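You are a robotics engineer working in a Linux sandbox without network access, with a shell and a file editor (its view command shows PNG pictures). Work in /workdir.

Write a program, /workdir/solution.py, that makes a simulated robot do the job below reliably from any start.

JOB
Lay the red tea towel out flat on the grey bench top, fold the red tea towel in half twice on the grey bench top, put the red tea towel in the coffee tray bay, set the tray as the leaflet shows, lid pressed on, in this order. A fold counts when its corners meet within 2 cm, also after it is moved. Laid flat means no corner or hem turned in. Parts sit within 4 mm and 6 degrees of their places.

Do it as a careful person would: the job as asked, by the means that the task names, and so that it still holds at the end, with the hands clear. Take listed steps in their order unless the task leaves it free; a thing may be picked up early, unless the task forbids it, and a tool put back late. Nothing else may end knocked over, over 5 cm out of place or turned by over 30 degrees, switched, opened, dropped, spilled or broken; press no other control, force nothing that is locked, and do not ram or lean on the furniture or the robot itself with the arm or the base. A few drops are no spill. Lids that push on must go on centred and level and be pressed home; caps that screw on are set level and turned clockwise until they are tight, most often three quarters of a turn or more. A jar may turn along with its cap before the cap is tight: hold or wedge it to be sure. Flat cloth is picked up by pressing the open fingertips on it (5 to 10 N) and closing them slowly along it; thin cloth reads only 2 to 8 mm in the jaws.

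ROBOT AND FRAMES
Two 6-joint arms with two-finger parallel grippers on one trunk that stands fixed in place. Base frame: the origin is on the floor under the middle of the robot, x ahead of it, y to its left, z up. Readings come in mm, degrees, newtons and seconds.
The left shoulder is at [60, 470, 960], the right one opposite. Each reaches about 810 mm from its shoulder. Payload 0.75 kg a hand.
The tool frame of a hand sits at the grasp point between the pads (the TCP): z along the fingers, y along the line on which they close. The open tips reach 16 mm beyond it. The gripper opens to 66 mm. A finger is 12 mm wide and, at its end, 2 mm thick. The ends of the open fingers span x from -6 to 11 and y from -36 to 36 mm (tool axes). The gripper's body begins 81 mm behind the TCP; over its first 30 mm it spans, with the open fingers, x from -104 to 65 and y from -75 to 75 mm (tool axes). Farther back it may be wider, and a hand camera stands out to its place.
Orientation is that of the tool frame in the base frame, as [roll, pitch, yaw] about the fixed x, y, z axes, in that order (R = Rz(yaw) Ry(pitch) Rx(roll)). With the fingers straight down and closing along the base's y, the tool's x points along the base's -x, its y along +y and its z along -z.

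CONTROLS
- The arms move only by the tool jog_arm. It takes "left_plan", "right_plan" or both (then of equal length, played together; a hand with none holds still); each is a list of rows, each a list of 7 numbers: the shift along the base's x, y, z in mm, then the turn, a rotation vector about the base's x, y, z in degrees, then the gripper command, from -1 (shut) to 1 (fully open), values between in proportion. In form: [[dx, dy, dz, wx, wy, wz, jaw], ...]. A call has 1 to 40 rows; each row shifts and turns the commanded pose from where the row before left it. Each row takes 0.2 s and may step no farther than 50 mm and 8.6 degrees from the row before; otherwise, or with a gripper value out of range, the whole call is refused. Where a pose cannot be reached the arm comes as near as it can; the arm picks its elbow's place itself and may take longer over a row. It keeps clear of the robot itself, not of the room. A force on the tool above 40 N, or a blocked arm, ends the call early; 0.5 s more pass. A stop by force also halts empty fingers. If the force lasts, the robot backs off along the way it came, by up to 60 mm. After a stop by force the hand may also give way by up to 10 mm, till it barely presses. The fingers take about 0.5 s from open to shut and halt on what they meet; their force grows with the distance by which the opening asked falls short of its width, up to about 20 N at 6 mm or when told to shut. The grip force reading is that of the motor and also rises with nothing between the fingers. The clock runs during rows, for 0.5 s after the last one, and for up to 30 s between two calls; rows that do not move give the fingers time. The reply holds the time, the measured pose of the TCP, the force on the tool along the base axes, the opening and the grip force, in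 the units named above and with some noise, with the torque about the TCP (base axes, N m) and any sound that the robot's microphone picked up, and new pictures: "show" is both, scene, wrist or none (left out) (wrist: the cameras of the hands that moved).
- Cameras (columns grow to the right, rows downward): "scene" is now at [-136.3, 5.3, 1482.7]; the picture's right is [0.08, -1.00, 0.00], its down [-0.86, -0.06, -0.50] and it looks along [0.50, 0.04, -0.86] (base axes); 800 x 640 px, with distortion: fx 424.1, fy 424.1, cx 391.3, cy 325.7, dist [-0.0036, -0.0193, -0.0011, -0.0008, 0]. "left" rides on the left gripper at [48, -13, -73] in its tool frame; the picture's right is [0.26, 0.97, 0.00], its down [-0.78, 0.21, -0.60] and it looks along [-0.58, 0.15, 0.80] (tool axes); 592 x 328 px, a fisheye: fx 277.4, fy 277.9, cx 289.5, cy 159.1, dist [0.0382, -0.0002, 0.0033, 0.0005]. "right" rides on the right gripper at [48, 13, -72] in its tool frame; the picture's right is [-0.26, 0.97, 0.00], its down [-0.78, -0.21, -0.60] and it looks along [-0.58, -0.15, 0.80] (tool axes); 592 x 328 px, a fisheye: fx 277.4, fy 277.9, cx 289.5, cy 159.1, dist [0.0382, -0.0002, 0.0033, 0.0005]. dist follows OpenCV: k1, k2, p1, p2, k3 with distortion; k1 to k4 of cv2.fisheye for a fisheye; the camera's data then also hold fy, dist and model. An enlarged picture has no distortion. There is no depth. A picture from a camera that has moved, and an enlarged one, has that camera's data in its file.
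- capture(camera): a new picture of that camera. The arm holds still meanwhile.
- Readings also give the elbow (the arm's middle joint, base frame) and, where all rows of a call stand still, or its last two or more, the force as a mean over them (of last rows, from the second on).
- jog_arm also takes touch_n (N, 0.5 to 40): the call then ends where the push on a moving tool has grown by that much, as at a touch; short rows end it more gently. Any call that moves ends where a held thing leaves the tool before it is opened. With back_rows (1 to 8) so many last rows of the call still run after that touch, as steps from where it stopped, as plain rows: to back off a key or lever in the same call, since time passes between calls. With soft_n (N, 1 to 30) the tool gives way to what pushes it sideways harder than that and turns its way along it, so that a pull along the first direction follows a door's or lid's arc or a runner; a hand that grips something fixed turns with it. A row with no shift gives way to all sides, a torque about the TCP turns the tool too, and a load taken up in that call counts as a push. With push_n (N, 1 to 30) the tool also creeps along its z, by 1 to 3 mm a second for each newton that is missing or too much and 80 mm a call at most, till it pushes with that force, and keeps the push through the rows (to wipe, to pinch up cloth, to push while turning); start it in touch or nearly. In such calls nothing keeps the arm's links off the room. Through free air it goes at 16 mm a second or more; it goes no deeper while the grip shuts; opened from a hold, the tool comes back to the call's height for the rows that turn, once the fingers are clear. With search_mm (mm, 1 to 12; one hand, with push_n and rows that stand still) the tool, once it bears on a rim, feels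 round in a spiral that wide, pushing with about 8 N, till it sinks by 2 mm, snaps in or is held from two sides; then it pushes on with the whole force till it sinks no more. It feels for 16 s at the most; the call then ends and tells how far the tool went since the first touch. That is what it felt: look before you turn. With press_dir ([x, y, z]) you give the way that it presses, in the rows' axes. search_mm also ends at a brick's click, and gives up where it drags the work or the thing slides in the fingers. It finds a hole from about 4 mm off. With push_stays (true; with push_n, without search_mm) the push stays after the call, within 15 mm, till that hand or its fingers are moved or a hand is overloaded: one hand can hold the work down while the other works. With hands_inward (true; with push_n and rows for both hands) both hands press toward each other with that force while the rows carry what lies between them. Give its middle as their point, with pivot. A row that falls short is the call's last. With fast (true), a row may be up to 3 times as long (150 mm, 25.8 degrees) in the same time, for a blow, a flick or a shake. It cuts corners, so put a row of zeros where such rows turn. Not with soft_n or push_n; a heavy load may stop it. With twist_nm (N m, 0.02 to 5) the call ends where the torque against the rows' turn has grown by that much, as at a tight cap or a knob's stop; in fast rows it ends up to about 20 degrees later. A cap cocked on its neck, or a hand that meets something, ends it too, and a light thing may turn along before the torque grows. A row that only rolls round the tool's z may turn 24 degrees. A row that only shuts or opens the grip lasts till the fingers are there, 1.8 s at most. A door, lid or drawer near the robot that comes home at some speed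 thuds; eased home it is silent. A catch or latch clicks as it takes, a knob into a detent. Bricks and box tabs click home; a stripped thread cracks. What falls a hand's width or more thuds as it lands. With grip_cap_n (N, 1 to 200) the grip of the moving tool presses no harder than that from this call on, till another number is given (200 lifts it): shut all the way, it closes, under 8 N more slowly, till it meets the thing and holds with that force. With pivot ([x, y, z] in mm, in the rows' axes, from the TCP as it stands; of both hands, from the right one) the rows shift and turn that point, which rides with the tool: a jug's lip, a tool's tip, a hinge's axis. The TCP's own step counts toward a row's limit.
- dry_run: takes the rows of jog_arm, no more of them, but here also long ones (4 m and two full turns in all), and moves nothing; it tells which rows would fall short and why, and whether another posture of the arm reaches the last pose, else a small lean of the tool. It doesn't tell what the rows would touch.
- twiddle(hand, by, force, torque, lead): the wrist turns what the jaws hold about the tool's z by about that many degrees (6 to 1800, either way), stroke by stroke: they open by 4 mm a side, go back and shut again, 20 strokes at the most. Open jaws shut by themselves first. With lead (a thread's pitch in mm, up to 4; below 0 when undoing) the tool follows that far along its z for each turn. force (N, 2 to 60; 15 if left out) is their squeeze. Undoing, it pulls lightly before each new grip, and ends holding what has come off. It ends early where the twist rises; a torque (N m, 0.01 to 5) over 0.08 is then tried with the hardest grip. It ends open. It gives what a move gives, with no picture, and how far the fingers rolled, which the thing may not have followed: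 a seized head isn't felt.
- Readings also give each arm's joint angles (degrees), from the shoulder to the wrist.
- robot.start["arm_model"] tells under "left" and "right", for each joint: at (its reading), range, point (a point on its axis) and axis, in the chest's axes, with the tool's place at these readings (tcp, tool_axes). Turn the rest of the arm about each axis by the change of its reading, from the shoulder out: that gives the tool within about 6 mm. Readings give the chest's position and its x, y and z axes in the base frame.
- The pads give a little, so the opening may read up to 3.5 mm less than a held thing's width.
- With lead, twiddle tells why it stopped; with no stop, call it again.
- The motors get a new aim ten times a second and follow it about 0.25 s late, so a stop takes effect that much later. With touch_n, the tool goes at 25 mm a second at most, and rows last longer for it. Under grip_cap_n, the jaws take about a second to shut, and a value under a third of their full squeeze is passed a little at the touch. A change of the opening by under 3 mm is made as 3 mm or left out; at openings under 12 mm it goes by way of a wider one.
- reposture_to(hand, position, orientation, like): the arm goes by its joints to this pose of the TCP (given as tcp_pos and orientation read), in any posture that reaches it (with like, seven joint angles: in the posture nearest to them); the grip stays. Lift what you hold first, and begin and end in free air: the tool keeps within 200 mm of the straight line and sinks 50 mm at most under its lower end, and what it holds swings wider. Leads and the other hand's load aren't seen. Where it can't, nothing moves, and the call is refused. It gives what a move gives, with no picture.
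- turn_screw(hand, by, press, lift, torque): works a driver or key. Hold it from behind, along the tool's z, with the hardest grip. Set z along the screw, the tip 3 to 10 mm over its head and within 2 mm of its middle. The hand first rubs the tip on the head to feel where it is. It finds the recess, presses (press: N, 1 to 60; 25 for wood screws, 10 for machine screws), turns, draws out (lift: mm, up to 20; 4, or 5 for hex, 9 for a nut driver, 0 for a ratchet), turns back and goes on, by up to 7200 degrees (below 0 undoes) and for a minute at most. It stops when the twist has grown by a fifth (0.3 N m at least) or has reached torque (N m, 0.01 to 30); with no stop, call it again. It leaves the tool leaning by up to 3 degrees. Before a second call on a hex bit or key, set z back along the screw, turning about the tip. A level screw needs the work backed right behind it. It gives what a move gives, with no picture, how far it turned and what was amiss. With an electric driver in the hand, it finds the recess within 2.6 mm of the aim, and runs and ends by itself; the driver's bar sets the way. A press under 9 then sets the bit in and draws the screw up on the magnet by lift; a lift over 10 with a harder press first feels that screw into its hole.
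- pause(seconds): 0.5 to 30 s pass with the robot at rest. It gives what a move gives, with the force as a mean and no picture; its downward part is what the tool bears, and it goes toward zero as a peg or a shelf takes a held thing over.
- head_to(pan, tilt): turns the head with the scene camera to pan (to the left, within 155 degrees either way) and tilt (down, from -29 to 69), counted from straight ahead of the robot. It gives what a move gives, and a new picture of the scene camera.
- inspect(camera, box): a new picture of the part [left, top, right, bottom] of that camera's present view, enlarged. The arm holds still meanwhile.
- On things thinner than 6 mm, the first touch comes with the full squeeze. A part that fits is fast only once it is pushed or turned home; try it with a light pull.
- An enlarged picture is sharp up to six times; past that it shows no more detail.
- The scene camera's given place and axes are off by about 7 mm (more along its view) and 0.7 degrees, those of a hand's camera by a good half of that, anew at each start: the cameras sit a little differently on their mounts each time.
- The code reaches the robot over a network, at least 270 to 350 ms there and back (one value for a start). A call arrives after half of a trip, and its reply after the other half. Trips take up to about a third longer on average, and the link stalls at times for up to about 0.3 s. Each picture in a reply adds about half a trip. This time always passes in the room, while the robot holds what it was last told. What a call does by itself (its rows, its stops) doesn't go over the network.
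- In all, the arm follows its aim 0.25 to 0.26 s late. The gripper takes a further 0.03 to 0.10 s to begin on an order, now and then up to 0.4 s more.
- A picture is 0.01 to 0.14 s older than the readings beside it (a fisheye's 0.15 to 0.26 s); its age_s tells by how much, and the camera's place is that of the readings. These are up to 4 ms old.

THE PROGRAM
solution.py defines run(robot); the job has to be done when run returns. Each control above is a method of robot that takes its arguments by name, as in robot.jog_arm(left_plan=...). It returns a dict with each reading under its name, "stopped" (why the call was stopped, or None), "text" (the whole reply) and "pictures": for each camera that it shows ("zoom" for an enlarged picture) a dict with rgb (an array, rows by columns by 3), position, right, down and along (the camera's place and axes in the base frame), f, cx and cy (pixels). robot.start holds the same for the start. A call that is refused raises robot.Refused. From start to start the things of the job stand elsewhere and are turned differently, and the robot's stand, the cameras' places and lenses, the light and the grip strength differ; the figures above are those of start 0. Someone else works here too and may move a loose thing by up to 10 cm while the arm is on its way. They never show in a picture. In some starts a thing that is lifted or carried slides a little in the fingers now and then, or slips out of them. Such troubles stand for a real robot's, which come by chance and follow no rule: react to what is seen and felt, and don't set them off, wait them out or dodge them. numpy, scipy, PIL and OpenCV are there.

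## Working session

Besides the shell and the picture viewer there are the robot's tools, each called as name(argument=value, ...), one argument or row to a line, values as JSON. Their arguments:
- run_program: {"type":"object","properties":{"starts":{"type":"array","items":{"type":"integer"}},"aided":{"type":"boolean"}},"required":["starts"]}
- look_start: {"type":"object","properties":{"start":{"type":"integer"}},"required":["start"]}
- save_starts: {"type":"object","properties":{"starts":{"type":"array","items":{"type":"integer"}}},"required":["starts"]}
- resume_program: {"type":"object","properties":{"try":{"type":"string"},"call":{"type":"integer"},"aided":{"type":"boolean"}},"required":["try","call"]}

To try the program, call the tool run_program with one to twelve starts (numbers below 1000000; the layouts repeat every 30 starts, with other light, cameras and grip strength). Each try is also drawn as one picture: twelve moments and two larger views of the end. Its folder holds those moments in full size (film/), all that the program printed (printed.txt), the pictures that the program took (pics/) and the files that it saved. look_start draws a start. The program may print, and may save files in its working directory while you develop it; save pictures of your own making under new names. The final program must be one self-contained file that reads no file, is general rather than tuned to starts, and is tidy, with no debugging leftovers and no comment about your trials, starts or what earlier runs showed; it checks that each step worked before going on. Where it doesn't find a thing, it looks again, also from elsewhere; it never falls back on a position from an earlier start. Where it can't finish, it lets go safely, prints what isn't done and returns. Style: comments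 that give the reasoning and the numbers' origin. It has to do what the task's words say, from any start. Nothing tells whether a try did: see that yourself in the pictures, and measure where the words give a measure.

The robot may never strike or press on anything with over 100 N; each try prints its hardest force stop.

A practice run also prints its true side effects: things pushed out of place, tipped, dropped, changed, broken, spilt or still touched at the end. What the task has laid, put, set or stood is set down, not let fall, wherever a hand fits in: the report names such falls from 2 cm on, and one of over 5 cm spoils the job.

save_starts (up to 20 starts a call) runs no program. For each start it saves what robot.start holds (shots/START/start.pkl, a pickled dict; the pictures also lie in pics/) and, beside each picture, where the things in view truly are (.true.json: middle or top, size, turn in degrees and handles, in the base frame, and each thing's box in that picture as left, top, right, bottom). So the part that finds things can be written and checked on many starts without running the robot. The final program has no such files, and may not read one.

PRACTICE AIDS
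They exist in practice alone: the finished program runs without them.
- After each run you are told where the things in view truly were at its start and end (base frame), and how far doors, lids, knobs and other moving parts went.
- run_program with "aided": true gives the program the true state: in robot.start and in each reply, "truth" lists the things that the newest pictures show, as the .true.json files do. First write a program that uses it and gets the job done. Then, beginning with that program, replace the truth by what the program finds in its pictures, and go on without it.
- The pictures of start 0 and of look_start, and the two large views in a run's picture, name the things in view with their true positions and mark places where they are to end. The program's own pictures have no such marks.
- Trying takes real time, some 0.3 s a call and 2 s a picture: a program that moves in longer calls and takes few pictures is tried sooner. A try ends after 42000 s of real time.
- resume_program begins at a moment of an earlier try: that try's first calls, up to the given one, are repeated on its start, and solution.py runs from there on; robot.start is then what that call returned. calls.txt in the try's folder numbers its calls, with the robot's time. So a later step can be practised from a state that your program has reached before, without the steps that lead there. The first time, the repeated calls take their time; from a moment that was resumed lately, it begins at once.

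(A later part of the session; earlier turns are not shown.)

```bash
cd /workdir; cat dev/fold.py; cat dev/dbg.py; cat dev/m4.py dev/m1.py dev/wrap.py
```

```text
# ---------------------------------------------------------------------------
# Folding
# ---------------------------------------------------------------------------

def far_corners(bot, hems, guess, ahead, width):
    """For each hand the corner on which it is to lay its own, and the heading of that end."""
    end, ahead = find_end(bot.zoom(at_height(guess - 50 * toward(ahead), BENCH), 150 + width / 2.5), guess, ahead, width)
    v = toward(ahead + 90)
    return {arm: Hem(end + arm.side * width / 2 * v, -arm.side * v, -toward(ahead), hem.along - 1, 24)
            for arm, hem in hems.items()}, ahead


def come_down(bot, pair, corners, ahead, lean, steps, reach=20):
    """Bring each hand toward its corner by steps of (mm short, height), aiming anew by its own camera between them."""
    Rs = {arm: pair.pose(arm, at_height(corner.corner, BENCH + 22), ahead, lean)[1] for arm, corner in corners.items()}
    for k, (short, height) in enumerate(steps):
        if k:
            L('   aim',*[corner.align(arm.look(), reach)[:2] for arm, corner in corners.items()])
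        bot.move({arm: [(at_height(corner.grasp - short * toward(ahead), BENCH + height) - Rs[arm] @ TIPS, Rs[arm])]
                  for arm, corner in corners.items()}, step=9)
        keep(*corners)
    L('   lean',*[(a.R[:,2]@about_z(ahead))[:2]*57.3 for a in corners])


def roll_crease(bot, corners, mapped, ahead, half):
    """Edge each hand forward until its end of the crease has rolled to the middle of the cloth.

    A pinch takes more or less cloth, by 2 cm. The crease tells how much, since it moves on in jumps of 21 mm,
    and for a pinch of the usual depth the last jump comes 37 mm short of the corner."""
    u, limits = toward(ahead), {}
    moving, middle = list(corners), sum(corner.corner for corner in mapped.values()) / 2 - half * u
    while moving:
        view = bot.zoom(at_height(middle, BENCH), 270); o=''
        for arm in list(moving):
            short, below = (corners[arm].grasp - arm.tips) @ u, mapped[arm].to_crease(view); o+=' | %s s%.0f z%.0f B%d'%(arm.name[0],short,arm.tips[2]-740,below)
            if below < limits.setdefault(arm, np.clip(below - 10, half + 5, half + 11)) or short < 26:
                corners[arm].depth += short - 37 if short < 54 else 0
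                moving.remove(arm)
        L(_n[0],o,*(['  T',(globals()['corners'](bot)@u).round(),globals()['corners'](bot)[:,2]-740] if 'truth' in bot.now else []))
        if moving and bot.rows({arm: [[*(2 * u), 0, 0, 0, arm.jaw]] * 3 for arm in moving})["stopped"]:
            raise Undone("the fold was hindered")


def let_down(bot, arms, ahead):
    """Open and leave with a forward stroke, which lays down the flap that stood in the jaws."""
    bot.move({arm: [(arm.p, None)] for arm in arms}, width=30)
    bot.call("pause", seconds=0.5)
    bot.move({arm: [reaching(arm, arm.tips + on * toward(ahead) + up * UP, arm.R) for on, up in ((14, 6), (34, 12), (40, 60))]
              for arm in arms}, step=9)
    park(bot, *arms)


def first_fold(bot, site, sheet):
    """Turn the near long hem over onto the far one. Lifting it also draws the far one within reach."""
    pair, hems = take_near_hem(bot, site, sheet)
    L(_n[0],'HELD 1') #D
    foot = vec(max(285, site.edge + 25), site.middle, BENCH)
    pair.go(*[(foot + vec(x, 0, z), 0, lean) for x, z, lean in ((5, 85, -10), (0, 135, -21), (20, 122, -28))], step=12)
    corners, ahead = far_corners(bot, hems, foot + 195 * AHEAD, 0, LENGTH)
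    mapped = {arm: copy.copy(corner) for arm, corner in corners.items()}
    pair.go((foot + vec(55, 0, 100), ahead, -35), step=12)
    come_down(bot, pair, corners, ahead, -35, [(85, 75), (62, 60)], 35)
    roll_crease(bot, corners, mapped, ahead, WIDTH / 2)
    come_down(bot, pair, corners, ahead, -35, [(19, 60), (10, 42), (2, 25)])
    bot.zoom(at_height(foot+130*AHEAD,740),270); pf(bot,'low') #D
    let_down(bot, hems, ahead)
    return Piece(site.towel(), ahead + 90)


def end_grip(arm, ahead):
    """The hands lean apart, both with the camera on the left, to fit side by side at the strip's end."""
    return leaning(down(ahead + 90), -arm.side * toward(ahead + 90), 20 if arm.side > 0 else 28)


def strip_place(bot, site):
    """The near end and the heading with most room for the strip, which has to point between leaflet and tray."""
    leaflet = placed(line((0, -210, 0), (0, 210, 0), 3).reshape(-1, 3), site.leaflet)
    tray = placed(line((-128, -185, 0), (128, -185, 0), 3).reshape(-1, 3), site.tray)

    def room(place):
        near, ahead = vec(*place[:2], 0), place[2]
        left, right = near + WIDTH / 4 * toward(ahead + 90), near - WIDTH / 4 * toward(ahead + 90)
        local = abs((np.vstack([leaflet, tray]) - near - LENGTH / 2 * toward(ahead)) @ about_z(ahead))[:, :2] - (LENGTH / 2, WIDTH / 4)
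        gaps = (np.where(local.max(1) > 0, np.hypot(*local.clip(0).T), local.max(1)).min(), left[0] - site.edge, right[0] - 330,
                right[1] - (site.home[1] - 90), 590 - dist(left, bot.left.shoulder), 620 - dist(right, bot.right.shoulder))
        return min(*gaps, 35) - 0.25 * abs(ahead - 38) - 0.05 * dist(near, (345, 0))
    best = max(lattice(range(320, 421, 10), range(-70, 141, 10), range(25, 56, 5)), key=room); L('   place',best,'%.0f'%room(best))
    return vec(*best[:2], 0), best[2]


def slew(bot, site, strip):
    """Turn the strip on the bench until one end points at the robot, where both hands reach it."""
    near, ahead = strip_place(bot, site)
    middle, half = near + LENGTH / 2 * toward(ahead), LENGTH / 2 - 40
    drag(bot, {arm: [strip.middle + t * (middle - strip.middle)    # drawn apart a little, so that it stays smooth
                     + arm.side * (half + 3 * (t > 0)) * toward(strip.ahead + t * (ahead - strip.ahead)) for t in np.linspace(0, 1, 10)]
               for arm in (bot.left, bot.right)})
    return Piece(site.towel(), ahead)


def scoop(arm, hem, R, entry):
    """Take a corner of several layers by its faces: a finger goes under where the hem is raised, and runs along it."""
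    R = leaning(R, hem.inward, 45)

    def at(along, depth, z):
        return at_height(hem.corner + along * hem.leg + depth * hem.inward, z) - lower_finger(R), R
    for _ in range(3):
        arm.move(*travel(arm, *at(20, -25, BENCH + 35)), width=FULL_WIDTH, step=45)
        arm.calibrate()
        hem.align(arm.look(), 32)
        arm.go(*at(20, -20, BENCH + 15), width=SCOOP_WIDTH, step=12)
        arm.rows(still(arm, 8), **pressing(3))
        floor = lower_tip(arm)[2]
        hem.align(arm.look(), 20, lambda p: floor)
        arm.move(at(25, -25, floor + 25), at(entry - 4, -20, floor + 25), at(entry - 2, -10, floor + 2), step=8)
        arm.go(*at(entry, hem.depth + 2, floor + 2), step=6, **pressing(2))
        # The corner creeps some 10 mm toward the finger as it rides up on it.
        arm.move(at(entry - 10, hem.depth + 4, floor + 5), at(hem.along + 10, hem.depth, floor + 4), step=5)
        arm.look() #D
        shut_on_lower(arm)
        if holding(arm):
            return
        arm.grip(SCOOP_WIDTH)
        arm.go(arm.p - 45 * arm.R[:, 2], step=12)
    raise Undone("the strip's corner could not be scooped up")


def second_fold(bot, site, strip):
    """Turn the strip's near end over onto its far one. Lifting it also draws the far one within reach."""
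    arms, ahead, u = (bot.left, bot.right), strip.ahead, strip.u
    left, right = arms
    hems = {arm: Hem(corner.point, -arm.side * strip.v, u, along, depth)
            for arm, corner, (along, depth) in zip(arms, strip.spread.quad(ahead), ((14, 27), (17, 19)))}
    hems[left].rise = 25
    pinch(bot, {left: hems[left]}, {left: end_grip(left, ahead)}, thick=2)
    scoop(right, hems[right], end_grip(right, ahead), strip.width - 50)
    L(_n[0],'HELD 2') #D
    start = flat(left.tips + right.tips) / 2
    pair = Pair(bot, (left.tips - right.tips) @ strip.v + 4, {arm: end_grip(arm, 0) for arm in arms})
    bot.move({arm: arm.arc(*pair.pose(arm, at_height(start + arm.side * pair.span / 2 * strip.v, BENCH + 55), ahead, 0))
              for arm in arms}, step=10, twist=5)
    held(right,hems[right]) #D
    # The crease is to lie as near as the head still sees it, and as far right as the hand keeps off the crockery.
    crease = vec(max(300, site.edge + 70), max(site.home[1] - 120, -125), BENCH)
    pair.go(*[(crease - back * u + up * UP, ahead, lean) for back, up, lean in ((15, 110, -7), (66, 175, -13), (30, 150, -18))], step=12)
    hems[left].along, hems[right].along = 20, 15
    corners, ahead = far_corners(bot, hems, crease + LENGTH / 2 * u, ahead, strip.width)
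    end, u = sum(corner.grasp for corner in corners.values()) / 2, toward(ahead)
    pair.go(*[(at_height(end - short * u, BENCH + height), ahead, -22) for short, height in ((175, 135), (135, 95))], step=11)
    come_down(bot, pair, corners, ahead, -22, [(100, 70), (80, 60)], 35)
    come_down(bot, pair, corners, ahead, -22, [(62, 58), (46, 55), (31, 40), (19, 25)])
    bot.zoom(at_height(end-100*u,750),190); uv(bot,ahead,'  '); right.look() #D
    let_down(bot, arms, ahead)
    return Piece(site.towel(), ahead)


# ---------------------------------------------------------------------------
# Into the bay
# ---------------------------------------------------------------------------

def sight_bay(bot, site):
    """Hold the empty hand over the bay and find where it truly is there."""
    arm, bay = bot.left, placed(BAY, site.tray)
    sight, R = Sight(arm), down(site.tray[2] + 90)
    arm.move(*travel(arm, at_height(bay + vec(30, 0, 0), 850), R), width=FULL_WIDTH, step=45)
    for _ in range(3):
        sight.look(placed(np.concatenate([TRAY_EDGES, TRAY_FOOT]), site.tray), bay)
        if sight.sure:
            return sight.offset
    return np.zeros(3)


def shove(bot, site, packet):
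    """Draw the packet by its closed corner to the tray's side. It swings round as it goes, to trail that corner."""
    start = packet.corner(-1, 1) + 35 * packet.u - 32 * packet.v
    goal = flat(placed(vec(70, -265, 0), site.tray))
    goal[0] = min(goal[0], 505)     # as far as an upright pinch reaches
    bend = vec(start[0], 0.65 * start[1] + 0.35 * goal[1], 0)
    drag(bot, {bot.left: [*np.linspace(start, bend, 4)[:3], *np.linspace(bend, goal - vec(10, 50, 0), 6), goal]})
    return Piece(site.towel(), -60)


def put_in_bay(bot, site, packet):
    """Tow the packet over the rim by its closed corner. Hanging, it would fall open; trailing, its layers stay as they lie."""
    uv(bot,packet.ahead,'SHOVED') #D
    arm, bay, along = bot.left, placed(BAY, site.tray) - flat(sight_bay(bot, site)), site.tray[2]
    hem = Hem(packet.corner(-1, 1), -packet.v, packet.u, 12, P.get('d3',29))
    pinch(bot, {arm: hem}, {arm: upright(arm, hem.spot, packet.u, side=packet.ahead + 90)}, thick=2.5, tries=5)
    L(_n[0],'HELD 3'); bot.call('capture',camera='scene'); uv(bot,packet.ahead,'  ') #D

    def over(x, y, z, spine):
        return reaching(arm, at_height(bay + about_z(along) @ vec(x, y, 0), BENCH + z), down(along + spine + 90))
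    x, y, _ = about_z(-along) @ (arm.tips - bay)
    arm.move(over(x, y + 20, 65, packet.ahead), over(85, -160, 65, -55), over(85, 0, 65, -53), step=14)
    keep(arm)
    arm.move(over(60, 35, 65, -42), over(0, 55, 65, -22), over(-40, 62, 55, -8), over(-74, 62, 34, 0), step=10)
    bot.zoom(bay,200); uv(bot,0,'  in') #D
    arm.go(*over(-70, 58, 24, 0), step=6)
    arm.grip(24)
    bot.call("pause", seconds=0.5)
    arm.go(arm.p + 60 * UP, step=10)
    park(bot, arm)
    return Piece(Spread(bot.zoom(bay, 230), BENCH + 12), along)


def bring_tray_back(bot, site):
    """Each hand draws the tray as far as it reaches. It stops 12 mm short, for the finger between it and the board."""
    for _ in range(5):
        site.see_tray()
        if dist(site.tray, site.home) < 30:
            return
        arm = bot.left if site.tray[1] > 230 else bot.right
        site.pull_tray(arm, -1, 185 if arm is bot.left else site.home[1] + 12)
        park(bot, arm)
    raise Undone("the tray would not slide back")
import pickle
np.set_printoptions(precision=1,suppress=True,linewidth=170)
_f=open('log.txt','w'); _n=[0]
def L(*a): print(*a,file=_f,flush=True)
_call=Bot.call
def _c(self,control,**k):
    r=_call(self,control,**k); _n[0]+=1
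    if r.get('stopped'): L('   STOP',_n[0],r['stopped'][:100])
    for l in r['text'].split('\n'):
        if 'sound' in l or 'short' in l: L('   ',_n[0],l[:140])
    for a in ('left','right'):
        q=self.now[a+'_joint angles']; bad=q[5]<0 or abs(q[4])>170
        if bad!=_flip.get(a,False): L('   FLIP',_n[0],a,q); _flip[a]=bad
    return r
_flip={}; P={}
Bot.call=_c
def st(a,tag=''): L(_n[0],tag,a.bot.now['clock'],a.name[0],'p',a.p,'F',a.force,'w',a.width,a.bot.now[a.name+'_grasp_force'])
def towel(b):
    t=[x for x in b.now.get('truth',[]) if x['name']=='red tea towel']
    return t[0] if t else None
def pt(b,tag=''):
    t=towel(b); L(_n[0],tag,'t=%.0f'%b.now['clock'],t and ' '.join('%d,%d,%d'%(c[0],c[1],c[2]-740) for c in t['own_corners'])+' top %d open %.2f'%(t['top_z']-740,t['lies_open']))
def corners(b): return np.array(towel(b)['own_corners'],float) if towel(b) else np.zeros((4,3))
def near(b,p):
    C=corners(b); return flat(C[np.argmin(np.hypot(*(C-p)[:,:2].T))])
def thing(b,n): return [x for x in b.now['truth'] if x['name']==n][0]
def look(b,tag,yc=-30):
    v=b.zoom(vec(430,yc,740),400); s=Spread(v); pt(b,tag)
    L('  area %.0f'%(s.area/1000),[(c.point[:2].astype(int).tolist(),int(c.angle),int(c.blunt)) for c in s.corners]); return s
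_k=[0]
def dbg(im): _k[0]+=1; cv2.imwrite('dbg%03d.png'%_k[0],im)
def show(v,item,curves=None):
    im=v.rgb[...,::-1].copy()
    for c,col in ((curves,(255,0,255)),(item.shape.outline(item.pose[None],v.position),(0,255,0))):
        if c is not None:
            for p in v.pixel(c).reshape(-1,2):
                if abs(p).max()<2000: cv2.circle(im,tuple(int(x) for x in p*16),12,col,-1,cv2.LINE_AA,4)
    _k[0]+=1; cv2.imwrite('dbg%03d_%03d.jpg'%(_k[0],_n[0]),im)
def tr(b,item,goal):
    if 'truth' not in b.now: return
    T=[x for x in b.now['truth'] if x['name'] in('espresso cup','sugar pot','milk flask','sugar pot lid') and (x['name']=='sugar pot lid')==(item.kind=='lid')]; t=[x for x in b.now['truth'] if x['name']=='coffee tray']
    if not T or not t: return
    c=(item.top+item.foot)/2; x=min(T,key=lambda x:dist(x['centre'],c)); rings=placed(RINGS,[*t[0]['centre'][:2],t[0]['yaw']+90]); ring=min(rings,key=lambda r:dist(r,goal.top))
    tt=vec(*x['centre'])-at_height(ring,(goal.top+goal.foot)[2]/2); L('      true',tt,x['foot_top_z'] if item.kind=='lid' and 'foot_top_z' in x else '','tilt',x['tilt'],'%.0f'%item.tilt,'ERR',c-(goal.top+goal.foot)/2-tt)
def drawn(v,curves):
    im=v.rgb[...,::-1].copy()
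    for p in np.nan_to_num(v.pixel(curves).reshape(-1,2)):
        if abs(p).max()<2000: cv2.circle(im,tuple(int(x) for x in p*16),12,(255,0,255),-1,cv2.LINE_AA,4)
    return im
def pf(b,tag='',*_):
    if 'truth' not in b.now: return
    if not towel(b) or tag in('held','down'): b.call('capture',camera='scene')
    t=towel(b)
    if not t: return
    C=corners(b); D=np.linalg.norm(C[:,None]-C,axis=2); o=np.sort(D[np.triu_indices(4,1)])
    y=[x for x in b.now['truth'] if x['name']=='coffee tray bay']; K=np.array(t['corners'])[:,:2]
    L(_n[0],tag,'t=%.0f'%b.now['clock'],' '.join('%d,%d,%d'%(c[0],c[1],c[2]-740) for c in C),'top %d open %.2f'%(t['top_z']-740,t['lies_open']),'GAP',*(o[[0,1,5]].round() if o[5]<100 else o[:2].round()),*(['bay',K.min(0)-y[0]['top'][:2],K.max(0)-y[0]['top'][:2]] if y and tag[:3]=='BAY' else []))
SITES={265.4:([440.4,52.2,.4],[659.6,-27.5,-.1],218,290,87,[422.7,589.3,-6.4],-4),361.8:([489.2,-104.4,-.5],[711,-187.1,-1.7],268,293,0,[482.7,426,-2.9],-4.7),
882.6:([413.8,-43.5,-.6],[632.9,-121.3,-2],236,290,0,[412.9,515,-.3],11.6),408.8:([460,7.6,.7],[699.3,-87.2,-.3],237,290,43,[451.4,569.9,-1.8],4.7),
247.8:([397.1,-154.1,.3],[623.6,-242.8,-1.2],222,284,-21,[425.7,380.8,5.8],2.2),266.9:([447.5,-96.9,-.2],[675.8,-194.1,-2.1],225,290,0,[448.7,450.3,-1.2],10)}
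def resumed(b):
    b.call('head_to',pan=8,tilt=47); t=np.array(thing(b,'coffee tray')['centre'][:2])
    home,leaflet,edge,near,middle,tray,e=min(SITES.values(),key=lambda s:dist(s[5],t))
    s=Site.__new__(Site); s.bot=b; s.home,s.leaflet,s.tray=vec(*home),vec(*leaflet),vec(*tray); s.edge,s.near,s.middle,s.aside=edge,near,middle,home[1]+545
    b.scene_error[2]=e; return s
def crease(view,end,h,width,half):
    u=toward(h); M=sample(view,votes(view),grid(at_height(end-half*u,BENCH+2),u,toward(h+90),60,int(width/2))); n=M.shape[1]
    return np.array([half+60-int(np.argmin(M[:,k].sum(1).cumsum())) for k in (slice(n-45,n-15),slice(15,45))])
def held(a,hem):
    a.look()
    if not towel(a.bot): return
    C=corners(a.bot); C=C[np.linalg.norm(C-a.tips,axis=1)<70]; s=np.sign(a.R[:,1]@hem.inward)
    L('     HOLD',a.name[0],'a%d d%d'%(hem.along,hem.depth),'w %.1f f %.0f'%(a.width,a.bot.now[a.name+'_grasp_force']),*['(%.0f %.0f %.0f)'%tuple((c-a.tips)@a.R*(1,s,-1)) for c in C])
def uv(b,h,tag=''):
    if not towel(b): return
    C=corners(b); z=C[:,2]-740; C=(C-C[np.argmin(z+1e-3*np.arange(4))])@about_z(h); D=np.linalg.norm(C[:,None]-C,axis=2)
    L(_n[0],tag,'UV',*['(%.0f %.0f %.0f)'%(c[0],c[1],k) for c,k in zip(C,z)],'top %d MAX %.0f'%(towel(b)['top_z']-740,D.max()))
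def snap(b,tag,p,size=133):
    v=b.zoom(at_height(p,742),size); _k[0]+=1
    pickle.dump((v.__dict__,corners(b),p),open('snap%03d_%s.pkl'%(_k[0],tag),'wb')); return v
_rng=np.random.default_rng()
def draw(hems):
    if not P.get('scan') or not all(getattr(h,'near',0) for h in hems.values()): return 6,6
    for h in hems.values():
        h.along,h.depth,h.bias,h.sweep=[float(_rng.choice(c)) for c in ((22,33,44),(17,21,25),(-1.5,-.5,.5),(0,1))]; h.along+=h.extra
    return float(_rng.choice((5,10))),int(_rng.choice((2,6)))
def bites(b):
    C=corners(b)
    for a in (b.left,b.right):
        D=C[np.argsort(-a.side*C[:,1])[:2]]; D=D[np.argsort(D[:,2])]; L('   BITE',a.name[0],'%.0f'%(295-(a.tips[2]-D[0,2])),*['%.0f'%x for x in (D[1]-a.tips)*(1,a.side,1)],'%.0f'%np.linalg.norm(D[1]-D[0]))
def checked(b,v,c,u,w,steps,notch):
    C=corners(b); C=C[np.argsort(np.linalg.norm(C-c,axis=1))]; C=C[:2] if dist(C[2],c)>300 else C; _k[0]+=1
    L(_n[0],'   CHECK %.0f %.0f n%.0f true %.0f %.0f (%.0f)'%(*steps,notch,np.ptp(C@u),np.ptp(C@w),np.linalg.norm(C[:,None]-C,axis=2).max()))
    pickle.dump((v.__dict__,C,c,u,w),open('check%03d.pkl'%_n[0],'wb'))
def run(robot):
    P.update(PARAMS)
    bot=Bot(robot); site=Site(bot); holder=None
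    def late(need): return bot.now['clock']>P['T']-need
    while not late(550):
        try:
            take_diagonal(bot,site,holder or pick_up(bot,site)); L(_n[0],'DIAGONAL',bot.now['clock']); lay_triangle(bot,site); pair=take_long_hem(bot,site); L(_n[0],'LONG HEM')
            while 1:
                lay_sheet(bot,site,pair); sheet=site.towel(); pt(bot,'SHEET')
                if late(150): return
                if flaws(sheet)<16: break
                pair,_=take_near_hem(bot,site,sheet); L(_n[0],'NEAR HEM',bot.now['clock'])
            strip=first_fold(bot,site,sheet); pf(bot,'FOLD1'); uv(bot,strip.ahead,'  ')
            if strip.gap(bot,(1,-1),LENGTH+4)>24: raise Undone('strip')
            if late(150): return
            strip=slew(bot,site,strip); pf(bot,'SLEWED')
            packet=second_fold(bot,site,strip); uv(bot,packet.ahead,'FOLD2 t=%d'%bot.now['clock'])
            if packet.gap(bot,(1,),198)>40: raise Undone('packet')
            if late(60): return
            packet=put_in_bay(bot,site,shove(bot,site,packet)); uv(bot,packet.ahead,'BAY'); pf(bot,'BAYED'); packet.gap(bot,(1,),198,BENCH+12); return
        except Undone as e:
            L(_n[0],'UNDONE',e); holder=one_hand(bot)
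def run(robot):
    P.update(PARAMS)
    bot=Bot(robot); site=Site(bot); holder=None
    for k in range(4):
        if bot.now['clock']>750: return
        try:
            sheet=lay_flat(bot,site,holder); L('FLAT',_n[0],bot.now['clock'])
            strip=first_fold(bot,site,sheet); pf(bot,'FOLD1'); uv(bot,strip.ahead,'  ')
            if strip.length>415 or strip.width>165: raise Undone('strip')
            for s in (1,-1): snap(bot,'strip',strip.middle+s*150*strip.u-30*strip.v)
            strip=slew(bot,site,strip); pf(bot,'SLEWED')
            for s in (1,-1): snap(bot,'slewed',strip.middle+s*150*strip.u-30*strip.v)
            packet=second_fold(bot,site,strip); uv(bot,packet.ahead,'FOLD2'); snap(bot,'packet',packet.middle+60*packet.u-45*packet.v)
            if packet.length>225 or packet.width>185: raise Undone('packet')
            put_in_bay(bot,site,packet); uv(bot,0,'BAY'); break
        except Undone as e:
            L(_n[0],'UNDONE',e); holder=one_hand(bot)
    if bot.now['clock']>1200: return
    bring_tray_back(bot,site); L(_n[0],'BACK',bot.now['clock'],site.tray-site.home); uv(bot,0,'BACK')
    if bot.now['clock']>900: return
    set_tray(bot,site.tray,site.leaflet)
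_run=run
def run(robot):
    try: _run(robot)
    except Exception:
        import traceback; L(traceback.format_exc()[-900:])
```

```bash
cd /workdir; cat dev/crock.py; cat tl.sh; nproc; free -g
```

```text
# ---------------------------------------------------------------------------
# Setting the tray
# ---------------------------------------------------------------------------

# How far below its top the fingertips reach on each shape, its width there, and the opening that clears it.
GRIPS = {CUP: (25, 53, 66), POT: (25, 50, 66), FLASK: (23, 38, 60), LID: (12, 18, 40)}


def hand_balls(width):
    """Balls (x, y, z, radius) in tool axes that cover the fingers, the body, the camera and its housing."""
    fingers = [(4, side * (width / 2 + out), z, r) for side in (-1, 1)
               for out, z, r in ((1, 12, 4), (3, -4, 7), (7, -25, 11), (14, -50, 16))]
    return vec(*fingers, (0, 50, -100, 26), (0, -50, -100, 26), (52, 13, -78, 18), (-85, 0, -115, 32), (-45, 0, -110, 28))


def clearance(arm, p, R, width, items, leaflet):
    """The least gap between the hand and the crockery, the leaflet, or the robot's own platform and turntable."""
    balls = hand_balls(width)
    centres = p + balls[:, :3] @ R.T
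    sheet = (centres - at_height(leaflet, BENCH)) @ about_z(leaflet[2])
    gaps = [np.maximum(centres[:, 0] - PLATFORM[0], centres[:, 2] - PLATFORM[1]),
            np.hypot(*(centres - arm.shoulder)[:, :2].T) - 125,
            np.maximum(sheet @ np.cross(LEAFLET_SLOPE, vec(0, 1, 0)), abs(sheet[:, 1]) - 210)]
    for item in items:
        above = (centres - item.top) @ item.axis
        aside = np.linalg.norm(np.cross(centres - item.top, item.axis), axis=1) - item.shape.radius
        gaps.append(np.where(above > 0, np.hypot(above, aside.clip(0)), aside))
    return float((np.min(gaps, 0) - balls[:, 3]).min())


def grip_pose(item, side, lean):
    """The fingers on either side of a thing's top, leaning toward the camera's side so that it looks straight in."""
    R = turn(np.cross(UP, item.axis), item.tilt) @ leaning(down(side), toward(side), lean)
    half = GRIPS[item.shape][0] / 2
    return item.top - half * item.axis - R @ (TIPS - vec(0, 0, half)), R


def plan_grip(arm, item, goal, others, leaflet):
    """One lean for both taking and setting down, and the camera's side for each, leaving the most room."""
    def choices(thing, lean, width):
        for off in (-100, -80, -60, -40, -20, 20, 40, 60, 80, 100):
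            side = arm.bearing(thing.top) + off
            p, R = grip_pose(thing, side, lean)
            if all(arm.reaches(p + shift, R) for shift in (25 * toward(side - off), 70 * UP)):
                yield min(clearance(arm, p, R, width, others, leaflet), 9) - 0.01 * abs(off), side, off
    _, width, opening = GRIPS[item.shape]
    plans = [(take + put - 0.05 * abs(lean - 20) - (a * b < 0), lean, first, second)
             for lean in range(0, 41, 5) for puts in [list(choices(goal, lean, width + 9))]
             for take, first, a in choices(item, lean, opening) for put, second, b in puts]
    L('   plan',np.array(max(plans)) if plans else None)
    return max(plans)[1:] if plans else None


def take(bot, arm, item, side, lean):
    """Grip a piece of crockery. Returns it in tool axes, or None if it was not there or not caught."""
    _, width, opening = GRIPS[item.shape]
    p, R = grip_pose(item, side, lean)
    high = 65 * item.axis + 10 * toward(side)
    arm.move(*travel(arm, p + high, R, 900), width=FULL_WIDTH, step=45)
    arm.calibrate()
    edges = Edges(arm.look())
    poses = item.pose + lattice(range(-39, 40, 3), range(-39, 40, 3), (-10, 0, 10), [0], [0])
    first = max((Item(item.kind, pose).fitted(edges, [2, 2, 4, 3, 3], 1) for pose in peaks(item.shape.score(edges), poses, 5, 4, 2)),
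                key=lambda found: found.score)
    L('   first %.2f'%first.score,first.pose-item.pose,arm.camera_error); show(edges.view,first)
    if first.score < 0.25 or dist(first.top, item.top) > 35:
        return None
    # The hand's true lean is some degrees off its reading, so the thing seems to drift as the hand comes down.
    # Two looks measure that drift and tell where it will end.
    p, before = p + first.top - item.top, arm.p
    low = 27 if item.shape is LID else 33
    arm.settle(p + low * item.axis, R, within=2.5, step=12, width=opening)
    edges = Edges(arm.look())
    second = first.fitted(edges, [2.5, 2.5, 2.5, 3, 3], 3)
    L('   second %.2f'%second.score,second.pose-first.pose); show(edges.view,second)
    if second.score < 0.25:
        return None
    drift = np.clip(flat(second.top - first.top) / ((before - arm.p) @ item.axis), -0.1, 0.1)
    p = p + second.top - first.top + low * drift
    arm.settle(p + (low - 5) * item.axis, R, within=1.5, tries=2, step=8)
    if arm.go(p, R, step=6, touch_n=12)["stopped"] and arm.p[2] > p[2] + 6:
        arm.go(arm.p + 50 * UP, step=12)
        return None
    L('   at grip',arm.p-p); arm.look()
    arm.grip(width + 4)
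    arm.grip(0); st(arm,'gripped')
    if abs(arm.width - width) > 6:
        arm.grip(opening)
        arm.go(arm.p + 50 * UP, step=12)
        return None
    return [(item.top - grip_pose(item, side, lean)[0]) @ R, item.axis @ R]


class Sight:
    """Where a hand truly is among the things that the scene camera has mapped."""

    def __init__(self, arm):
        self.arm, self.offset, self.twist = arm, np.zeros(3), np.eye(3)
        self.sure = False

    p = property(lambda self: self.arm.p + self.offset)
    R = property(lambda self: self.twist @ self.arm.R)

    def _true(self, view):
        view = copy.copy(view)
        view.position, view.axes = self.p + self.twist @ (view.position - self.arm.p), self.twist @ view.axes
        return view

    def look(self, curves, centre):
        """Take a picture, match mapped curves to it, and return it with the camera's true pose."""
        taken = self.arm.look()
        edges = Edges(self._true(taken))
        doubt = vec(2, 2, 2, 0.6, 0.6, 0.6) if self.sure else vec(10, 10, 7, 2.5, 2.5, 2.5)

        def score(errors, blur):
            spin = Rotation.from_rotvec(errors[:, 3:], degrees=True).as_matrix()
            moved = (curves - centre) @ spin.swapaxes(1, 2)[:, None] + centre + errors[:, None, None, :3]
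            return edges.support(moved, blur) - 0.003 * ((errors / doubt) ** 2).sum(1)
        best = max((refine(score, np.zeros(6), doubt * reach, 8 * reach if not self.sure else 2) for reach in (0.25, 0.5, 1, 1, 1.5)[:2 if self.sure else 5]),
                   key=lambda r: r[1])
        for _ in range(5):
            best = max(best, refine(score, best[0], np.minimum(doubt, (2, 2, 5, 2, 2, 0.7)), 2), key=lambda r: r[1])
        error, merit = best
        back = Rotation.from_rotvec(-error[3:], degrees=True).as_matrix()
        self.offset, self.twist = centre + back @ (self.p - centre - error[:3]) - self.arm.p, back @ self.twist
        self.sure, edges.view = merit > 0.19, self._true(taken)
        L('   sight %.2f'%merit,self.offset,rotation_vector(self.twist))
        return edges

    def go(self, p, R, **how):
        self.arm.settle(p - self.offset, self.twist.T @ R, **how)


def lower(sight, foot, seat, entry):
    """Let a held piece down until it bears, and return how high its foot then is above the seat.

    Shoulder and elbow stick whenever they reverse, so they only ever go on down; the wrist steers."""
    arm, idle = sight.arm, 0.0
    for _ in range(30):
        error = seat - sight.p - sight.R @ foot
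        height, before = -error[2], arm.p[2]
        aside = 0.8 * flat(error) * (height > entry - 3)
        drop = 0 if height < entry + 7 and np.linalg.norm(aside) > 1 else 4
        lever = arm.R @ (foot + vec(0, 0, HAND))
        spin = np.cross(lever, aside) / (lever @ lever)
        arm.rows([[*(np.cross(spin, HAND * arm.R[:, 2]) - drop * UP), *np.degrees(spin), arm.jaw]] + still(arm, 1))
        sunk = before - arm.p[2]
        idle = 0 if sunk > 3 or height > entry + 5 else max(0, idle + drop - sunk)
        _t.append('%.0f:%.1f'%(height,np.linalg.norm(error[:2])))
        if idle > (5 if height < 3.5 else 9 if height > entry - 2 else 14) or arm.force[2] > 18:
            break
    arm.slack[1], arm.strain[1] = 1, np.degrees(idle / dist(arm.p, arm.shoulder))
    return (sight.p + sight.R @ foot - seat)[2]
_t=[]

def put(bot, sight, held, goal, side, lean, tray, others):
    """Carry the held piece over its place, line it up by both cameras, and lower it in. False if it was lost."""
    arm, shape = sight.arm, goal.shape
    depth, width, opening = GRIPS[shape]
    p, R = grip_pose(goal, side, lean)
    over = p[2] + max([TRAY_RIM] + [other.top[2] for other in others]) + 16 - goal.foot[2]
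    arm.move(*travel(arm, at_height(p, over), R, over), step=22, twist=6)
    inside = [other for other in others if min(dist(ring, other.foot) for ring in placed(RINGS, tray)) < 10]
    free = [edges for ring, edges in zip(RINGS, RING_EDGES) if all(dist(placed(ring, tray), other.foot) > 30 for other in inside)]
    curves = np.concatenate([placed(np.concatenate([TRAY_WALLS, TRAY_FOOT, *free]), tray)]
                            + [other.shape.outline(other.pose[None], sight.p + 80 * UP)[0] for other in inside])
    entry = 7 if shape is LID else RING_TOP - TRAY_FLOOR
    top, axis = held
    for attempt in range(7):
        if arm.width < width - 8:
            return False
        edges = sight.look(curves, goal.foot)
        item = goal.moved(sight.p + sight.R @ top, sight.R @ axis); g=item.pose
        item = max((item.fitted(edges, reach * vec(2.5, 2.5, 2.5, 3, 3)) for reach in (1, 2.5)), key=lambda one: one.score); show(edges.view,item,curves); h=item
        if attempt:
            aside = item.fitted(Edges(bot.zoom(item.top - 20 * UP, 110)), [1.2, 1.2, 1.2, 2, 2], 3)
            item = Item(item.kind, (item.pose + aside.pose) / 2); L('   hand %.2f scene %.2f'%(h.score,aside.score),h.pose-g,aside.pose-h.pose); tr(bot,item,goal)
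        top, axis = (item.top - sight.p) @ sight.R, item.axis @ sight.R
        R = turn(np.cross(item.axis, UP), item.tilt) @ sight.R
        p = goal.top - R @ top
        if not attempt:
            sight.go(at_height(p, sight.p[2]), R, tries=1, step=12)
        if not attempt or item.tilt > 1.5 or dist(item.foot, goal.foot) > 4:
            sight.go(p + (entry + 16) * UP, R, within=3, tries=2, step=12)
        if attempt:
            height = lower(sight, top - shape.height * axis, goal.foot + 2.2 * (attempt > 2) * toward(90 * attempt), entry)
            L(_n[0],'  down %.1f'%height,' '.join(_t)); _t.clear(); bot.call('capture',camera='scene'); tr(bot,goal.moved(sight.p + sight.R @ top, sight.R @ axis),goal)
            if height < (5.5 if shape is LID else 5):
                break
            arm.move((arm.p + 28 * UP, None), (arm.p + 18 * UP, None), step=8)
            sight.sure = attempt % 2 == 1 or shape is LID
    arm.grip(width + 10)
    arm.go(arm.p + (30 if shape is LID else 60) * UP, step=12)
    return True


def press_lid(sight, goal):
    """Press the knob with the shut fingertips: 25 N seat any lid, and the joints' friction takes about 7 more."""
    arm, R = sight.arm, sight.R
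    arm.grip(0)
    tip = min((vec(x, 0, TIP) for x in (0, 8)), key=lambda tip: (R @ tip)[2])
    sight.go(goal.top - R @ tip + 14 * UP, R, within=3, tries=2, step=8)
    h=lower(sight, tip, goal.top, 2); L('   touch %.1f'%h,' '.join(_t),arm.force); _t.clear()
    for _ in range(12):
        if not arm.load(-5 * UP + 0.8 * flat(goal.top - sight.p - sight.R @ tip)) or arm.force[2] > 33.5:
            break
    L('   press',sight.p+sight.R@tip-goal.top,arm.force); arm.bot.call('capture',camera='scene'); tr(arm.bot,goal,goal)
    arm.move((arm.p, None), (arm.p + 50 * UP, None), step=12)


def stand_clear(bot, arm):
    p = vec(300, 700 * arm.side, 1040)
    arm.move(*travel(arm, p, down(arm.bearing(p) + 90 * np.sign(wrap(heading(arm.R[:, 0]) - arm.bearing(arm.p)))), 930), step=48, twist=8.4)


def find_tray(bot, near):
    edges = Edges(bot.zoom(at_height(near, RING_TOP), 290))
    return search(edges, TRAY_EDGES, near + lattice(range(-112, 113, 7), range(-112, 113, 7), range(-12, 13, 3)), [4, 4, 1.5])


def calibrate_scene(bot, tray):
    """Put the scene camera right along its view, where its error is largest, by the tray's known size."""
    edges = Edges(bot.zoom(at_height(tray, RING_TOP), 260))
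    ray = unit(at_height(tray, RING_TOP) - edges.view.position)
    def score(poses, blur):
        return edges.support(placed(TRAY_EDGES, poses[:, :3]) - poses[:, 3, None, None, None] * ray, blur)
    pose, m = max((refine(score, [*tray, 0], [5, 5, 1, 12]) for _ in range(3)), key=lambda r: r[1])
    bot.scene_error[:3] += pose[3] * ray @ edges.view.axes; L('scene',pose,'%.2f'%m)
    return pose[:3]


def place_of(kind, ring, tray):
    """A piece as it is to stand in a ring; the lid's plug goes 7.8 mm into the pot."""
    height = SHAPES[kind].height + (POT.height - 7.8) * (kind == "lid")
    return Item(kind, [*placed(RINGS[ring] + height * UP, tray), 0, 0])


def sweep(arm, tray, kind):
    """Look for a piece from above with the hand's camera, for when others hide it from the head."""
    found = []
    for spot in tray[:2] + vec((-90, -290), (110, -290), (110, -420), (-90, -420), (0, -110)):
        side = arm.bearing(spot) + 60
        R = leaning(down(side), toward(side), 36)
        arm.move(*travel(arm, at_height(spot, 900) - 48 * R[:, 0] + 72 * R[:, 2], R, 900), width=FULL_WIDTH, step=45)
        found += [item for item in survey(arm.look(), spot, (150, 150), [kind]) if item.score > 0.35]
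    return found


def set_piece(bot, sight, goal, done, tray, leaflet, item, loose):
    """Move one piece to its place. Tells whether the hand got hold of it."""
    arm = sight.arm
    plan = plan_grip(arm, item, goal, loose + done, leaflet)
    held = plan and take(bot, arm, item, plan[1], plan[0])
    if held:
        if put(bot, sight, held, goal, plan[2], plan[0], tray, loose + done):
            if goal.shape is LID:
                press_lid(sight, goal)
        else: L('LOST'); bot.call('capture',camera='scene'); L([x for x in bot.now.get('truth',[]) if x['name'][:5] in ('espre','sugar','milk ')])
    stand_clear(bot, arm)
    return bool(held)


def seen_near(bot, guess):
    """The piece that the head sees close to where one is expected, or None."""
    edges = Edges(bot.zoom(guess.top - 20 * UP, 110))
    found = guess.fitted(edges, [3, 3, 1.5, 4, 4], 4); L('   seen %.2f'%found.score,found.pose-guess.pose); show(edges.view,found)
    return found if found.score > 0.3 and looks_like(guess.kind, edges.view, found.top) else None


def sits(item, goal):
    return item is not None and dist(item.top, goal.top) < 3.6 and item.tilt < 5


def set_tray(bot, tray, leaflet):
    arm = bot.right
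    stand_clear(bot, arm)
    bot.call("head_to", pan=-18, tilt=50)
    tray = calibrate_scene(bot, find_tray(bot, tray)[0])
    kinds, _ = read_leaflet(bot.zoom(placed(on_plan(BAY), leaflet), 130), leaflet)
    steps = [(kind, ring) for ring, kind in enumerate(kinds)]
    steps.insert(kinds.index("sugar pot") + 1, ("lid", kinds.index("sugar pot")))
    sight = Sight(arm)
    for count, (kind, ring) in enumerate(steps):
        item, vain = None, []
        for attempt in range(6):
            goal, done = place_of(kind, ring, tray), [place_of(*step, tray) for step in steps[:count]]
            middle = tray[:2] + (20, -250)
            items = survey(bot.zoom(at_height(middle, 780), 300), middle, (290, 250), SHAPES); L(_n[0],kind,'=====',tray,' '.join('%s%.2f'%(i.kind[:2],i.score) for i in items))
            items = [other for other in items if all(dist(other.top, set_.top) > 20 for set_ in done)]
            if item is None:
                fresh = lambda found: [one for one in found if one.kind == kind and all(dist(one.top, spot) > 20 for spot in vain)]
                item = min(fresh(items), key=lambda one: dist(one.top, goal.top) + 1000 * (one.score < 0.35), default=None)
                if item is not None:
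                    item = seen_near(bot, item) or item
                else:
                    item = max(fresh(one for one in sweep(arm, tray, kind) if all(dist(one.top, set_.top) > 35 for set_ in done)),
                               key=lambda one: one.score, default=None); L('   SWEEP',item and (item.score,item.pose))
            if item is None:
                vain = []
                stand_clear(bot, arm)
                continue
            sight.sure = kind == "lid" and attempt == 0
            if not set_piece(bot, sight, goal, done, tray, leaflet, item, [o for o in items if dist(o.top, item.top) > 25 and o.score > 0.35]):
                vain.append(item.top); L('   VAIN')
            tray = find_tray(bot, tray)[0]
            item = seen_near(bot, place_of(kind, ring, tray)); item and tr(bot,item,place_of(kind, ring, tray))
            if sits(item, place_of(kind, ring, tray)):
                break
        else:
            L('FAILED'); return
    L('ALL DONE')
#!/bin/bash
# tl.sh run [grep]: towel logs
for d in /workdir/runs/$1_*; do echo "#### ${d##*/}"; grep -v "torque grew\|^scene\|\^\^\|File \"solution.py\", line [0-9]*, in run\|try: _run" $d/log.txt | grep -E "${2:-.}" | sed -E 's/ +/ /g' | cut -c1-${W:-170}; done
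2
               total        used        free      shared  buff/cache   available
Mem:               3           0           3           0           0           3
Swap:              0           0           0
```

```bash
cd /workdir; W=150 ./tl.sh 166 'trace|FOLD1|UNDONE|HOLD|SHEET' | head -150
```

```text
#### 166_start23
 HOLD l a0 d47 w 2.3 f 30 (-29 -18 4)
 HOLD r a22 d26 w 1.8 f 30 (19 0 1)
165 SHEET t=311 370,236,4 290,-153,9 582,-198,1 654,183,1 top 9 open 0.99
 HOLD l a0 d47 w 2.7 f 9
209 trace r [-13.1 -4.6] floor 747 entry 120 off -13 end 23 32: 40,13 40,6 40,0 28,0
229 trace r [-2. 1.1] floor 747 entry 119 off -14 end 23 31: 40,8 40,4 40,0 25,4
249 trace r [0. 0.] floor 747 entry 118 off -13 end 23 32: 40,11 40,0 40,0 23,0
251 UNDONE a corner could not be scooped up
366 UNDONE no tip of the triangle lies free
#### 166_start24
 HOLD l a0 d47 w 7.1 f 18
 HOLD l a22 d26 w 2.0 f 33 (30 8 -15)
122 SHEET t=240 358,-204,4 294,177,1 581,230,1 622,-147,44 top 44 open 0.96
 HOLD l a0 d47 w 2.7 f 10
167 trace r [-25. -29.] floor 746 entry 107 off 8 end 5 45: 40,29 40,19 40,9 40,2 30,0 24,4
187 trace r [ -0. -17.] floor 746 entry 125 off 7 end 28 24: 40,21 40,27 33,19 29,0
207 trace r [0. 0.] floor 746 entry 124 off 8 end 28 27: 40,32 40,22 33,6 27,0
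209 UNDONE a corner could not be scooped up
 HOLD r a22 d26 w 0.7 f 33 (7 -3 12)
294 UNDONE the towel left the fingers
 HOLD l a22 d26 w 1.7 f 33 (16 -0 9)
397 SHEET t=717 289,212,6 368,-173,2 619,-145,25 582,238,2 top 29 open 0.92
 HOLD l a0 d47 w 11.6 f 32
441 trace r [-40.5 -30.4] floor 746 entry 114 off 7 end 28 33: 40,18 40,25 33,15 29,0
461 trace r [-1. 3.] floor 746 entry 111 off 5 end 30 21: 40,21 40,25 31,22 29,20
484 trace l [-29.3 -19.5] floor 746 entry 283 off 12 end 10 51: 40,17 40,11 40,13 40,4 19,1
506 trace l [45.2 9.3] floor 746 entry 292 off -15 end 10 48: 40,7 40,8 40,7 40,5 23,0
532 trace l [ 1.2 10. ] floor 745 entry 303 off -14 end 14 46: 40,29 40,13 40,0 29,12 28,6 27,8 18,0
534 UNDONE a corner could not be scooped up
#### 166_start25
 HOLD l a0 d47 w 3.6 f 9 (-38 -46 23)
 HOLD l a22 d26 w 2.3 f 8 (34 6 -17)
117 SHEET t=231 608,200,8 552,-178,11 326,-180,1 323,209,1 top 18 open 0.88
 HOLD l a0 d47 w 2.7 f 9
160 trace r [-22.9 23.1] floor 741 entry 89 off -8 end 23 29: 40,5 40,11 40,21 29,24
181 trace l [-32. 12.1] floor 741 entry 317 off 22 end 23 33: 40,17 40,22 40,17 19,20
 HOLD l a15 d20 w 1.7 f 33 (3 1 22)
 HOLD r a23 d24 w 1.9 f 32 (21 -2 24)
200 SHEET t=391 312,208,1 309,-183,4 534,-189,2 538,203,11 top 13 open 0.87
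 HOLD l a0 d47 w 2.7 f 4
242 trace r [-19.9 19.1] floor 741 entry 93 off -8 end 36 30: 40,0 40,0 27,0
266 trace r [3. 6.] floor 741 entry 87 off -12 end 25 47: 40,0 40,0 40,0 24,6 24,10 23,5
286 trace r [1. 3.] floor 742 entry 84 off -12 end 20 33: 40,0 40,0 40,0 27,0
288 UNDONE a corner could not be scooped up
340 UNDONE the towel left the fingers
#### 166_start26
 HOLD l a0 d47 w 2.3 f 10 (-8 52 -37)
 HOLD l a22 d26 w 1.8 f 22 (25 -9 -3)
138 SHEET t=275 508,148,3 581,-221,1 449,-134,1 293,93,2 top 30 open 0.72
138 UNDONE the near hem does not lie free
 HOLD l a0 d47 w 2.3 f 3
 HOLD r a22 d26 w 2.0 f 6 (23 -15 -1)
246 SHEET t=497 363,189,26 289,-179,1 583,-208,1 555,163,37 top 37 open 0.90
 HOLD l a0 d47 w 2.3 f 22
292 trace r [-19.7 17.3] floor 743 entry 121 off -2 end 23 37: 40,17 40,17 40,18 25,10 26,0
312 trace r [4. 2.9] floor 743 entry 118 off -6 end 23 38: 40,14 40,5 40,13 27,1
332 trace r [0. 2.] floor 743 entry 116 off -5 end 23 27: 40,20 40,13 40,19 20,22
355 trace l [-19.1 -5.7] floor 747 entry 302 off 19 end 14 42: 40,20 40,17 40,17 34,11 24,15
 HOLD l a18 d15 w 1.7 f 22 (8 -1 18)
 HOLD r a13 d22 w 1.6 f 22 (11 -3 12)
374 SHEET t=731 580,171,1 582,-217,1 286,-216,1 287,178,1 top 6 open 0.98
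 HOLD l a0 d47 w 2.9 f 6
414 trace r [-23. -1.1] floor 744 entry 145 off -2 end 36 22: 40,20 40,21 25,24
437 trace l [-12. -5.1] floor 747 entry 300 off 8 end 10 33: 40,17 40,20 40,19 40,17 19,22
 HOLD l a11 d22 w 2.0 f 22 (9 -2 29)
 HOLD r a28 d24 w 2.2 f 2 (15 1 24)
469 FOLD1 t=907 484,181,1 482,-212,1 480,-211,3 487,178,2 top 9 open 0.50 GAP 3.0 4.0
 HOLD l a14 d27 w 2.0 f 22
 HOLD r a17 d19 w 2.6 f 21 (-5 1 25) (-2 3 26)
 HOLD l a12 d29 w 3.4 f 21
#### 166_start27
 HOLD l a0 d47 w 9.4 f 21 (31 -11 -25)
 HOLD r a22 d26 w 1.4 f 22 (15 3 13)
168 SHEET t=303 611,212,5 554,-152,16 335,-83,1 451,161,1 top 37 open 0.54
168 UNDONE the near hem does not lie free
 HOLD l a0 d47 w 2.4 f 3
276 UNDONE no tip of the triangle lies free
 HOLD r a22 d26 w 2.1 f 22 (17 3 -8)
340 SHEET t=629 336,-197,1 335,178,1 544,201,12 564,-181,3 top 14 open 0.87
 HOLD l a0 d47 w 2.8 f 8
380 trace r [-32.8 -30.2] floor 743 entry 119 off 11 end 49 28: 40,27 25,23
401 trace l [-24. -2.2] floor 744 entry 295 off 14 end 23 23: 40,28 40,20 40,17 20,22
 HOLD l a14 d22 w 1.8 f 22 (7 -1 17)
 HOLD r a31 d23 w 1.8 f 22 (30 3 15)
420 SHEET t=791 584,-173,1 582,216,9 288,221,1 290,-169,1 top 9 open 1.00
 HOLD l a0 d47 w 2.8 f 4
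462 trace r [-12.2 -28.9] floor 743 entry 119 off 6 end 36 23: 40,25 40,22 28,4
480 trace r [-1. -8.] floor 743 entry 126 off 7 end 36 30: 40,24 40,17 20,17
505 trace l [-33.1 -13.8] floor 744 entry 289 off 27 end -3 53: 40,6 40,8 40,14 40,9 40,25 19,21
 HOLD l a17 d21 w 1.8 f 22 (16 -3 32)
 HOLD r a29 d17 w 1.8 f 22 (15 -1 28)
541 FOLD1 t=994 481,-159,1 489,233,3 493,235,6 479,-151,16 top 16 open 0.52 GAP 5.0 17.0
 HOLD l a14 d27 w 2.8 f 9
 HOLD r a17 d19 w 1.8 f 22 (2 -3 23) (18 7 -6)
#### 166_start28
 HOLD l a0 d47 w 4.3 f 26 (32 29 -19) (22 -20 16)
 HOLD l a22 d26 w 1.9 f 26 (9 -2 8)
126 SHEET t=248 292,214,1 310,-177,3 599,-167,18 589,219,1 top 18 open 0.99
 HOLD l a0 d47 w 3.4 f 4
166 trace r [-26.1 -8.7] floor 743 entry 98 off -25 end 43 13: 40,0 31,0 28,0
184 trace r [-23.9 8.3] floor 742 entry 91 off -6 end 36 32: 40,0 40,12 25,16
205 trace l [-36.8 15.5] floor 747 entry 318 off 22 end 30 31: 40,22 40,20 31,16 21,17
 HOLD l a30 d17 w 1.6 f 26 (10 -4 27)
 HOLD r a30 d16 w 0.9 f 25 (15 2 10)
239 FOLD1 t=448 484,216,5 482,-170,6 493,-168,2 490,221,1 top 17 open 0.52 GAP 9.0 12.0
 HOLD l a14 d27 w 1.9 f 26
 HOLD r a17 d19 w 2.8 f 5 (5 -1 26) (-3 -5 29)
 HOLD l a12 d29 w 0.0 f 21
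 HOLD l a12 d31 w 0.0 f 19
 HOLD l a12 d33 w 0.0 f 19
 HOLD l a12 d35 w 0.0 f 18
 HOLD l a12 d37 w 0.0 f 21
375 UNDONE the cloth could not be pinched
#### 166_start29
 HOLD l a0 d47 w 8.1 f 32 (5 3 -15) (-11 -28 -8)
 HOLD l a22 d26 w 1.8 f 33 (32 9 -5)
149 SHEET t=296 408,-177,6 296,202,1 585,262,9 544,-123,3 top 20 open 0.82
 HOLD l a0 d47 w 2.3 f 33
189 trace r [-20.9 27.1] floor 740 entry 47 off 35 end 30 66: 16,6 12,17
204 trace r [-24. 14.1] floor 740 entry 34 off 35 end 9 59: 10,0
218 trace r [40. 7.9] floor 740 entry 26 off 35 end 1 59: 28,0
220 UNDONE a corner could not be scooped up
 HOLD l a22 d26 w 1.3 f 33 (23 2 22)
318 SHEET t=626 305,260,4 336,-132,6 556,-102,8 538,273,25 top 25 open 0.86
 HOLD l a0 d47 w 2.3 f 33
354 trace r [-16.2 28.9] floor 740 entry 38 off 35 end 13 59: 7,0
368 trace r [34.9 16.3] floor 740 entry 22 off 35 end -3 59: 13,0
382 trace r [17.9 13.1] floor 740 entry 12 off 35 end -13 59: 0,0
384 UNDONE a corner could not be scooped up
#### 166_start30
 HOLD l a0 d47 w 2.4 f 6 (-47 25 -29)
 HOLD r a22 d26 w 2.1 f 6 (0 -8 -10)
146 SHEET t=274 424,223,1 301,-43,1 594,-83,1 639,292,1 top 27 open 0.86
146 UNDONE the near hem does not lie free
 HOLD l a0 d47 w 2.1 f 18
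 HOLD r a22 d26 w 1.8 f 33 (0 2 20)
285 SHEET t=532 309,-80,1 329,314,2 616,304,10 604,-77,1 top 10 open 0.99
 HOLD l a0 d47 w 9.1 f 33
325 trace r [-45.1 -16.8] floor 738 entry 91 off -3 end 36 30: 40,18 40,10 27,25
348 trace l [-36. 13.1] floor 743 entry 317 off 17 end 13 33: 40,22 40,22 40,18 35,0 25,0
368 trace l [-6.9 14. ] floor 743 entry 331 off 35 end 29 33: 40,17 40,21 32,21 28,25
 HOLD l a17 d25 w 1.8 f 32 (-12 3 30)
 HOLD r a24 d25 w 1.8 f 33 (14 1 39)
396 FOLD1 t=727 420,-73,8 428,320,6 477,318,2 472,-67,1 top 19 open 0.45 GAP 49.0 53.0
398 UNDONE strip
#### 166_start31
 HOLD l a0 d47 w 2.3 f 14 (-31 38 -27)
 HOLD l a22 d26 w 1.7 f 33 (36 0 -14)
142 SHEET t=278 578,217,3 533,-144,11 518,-145,1 304,118,1 top 31 open 0.70
```

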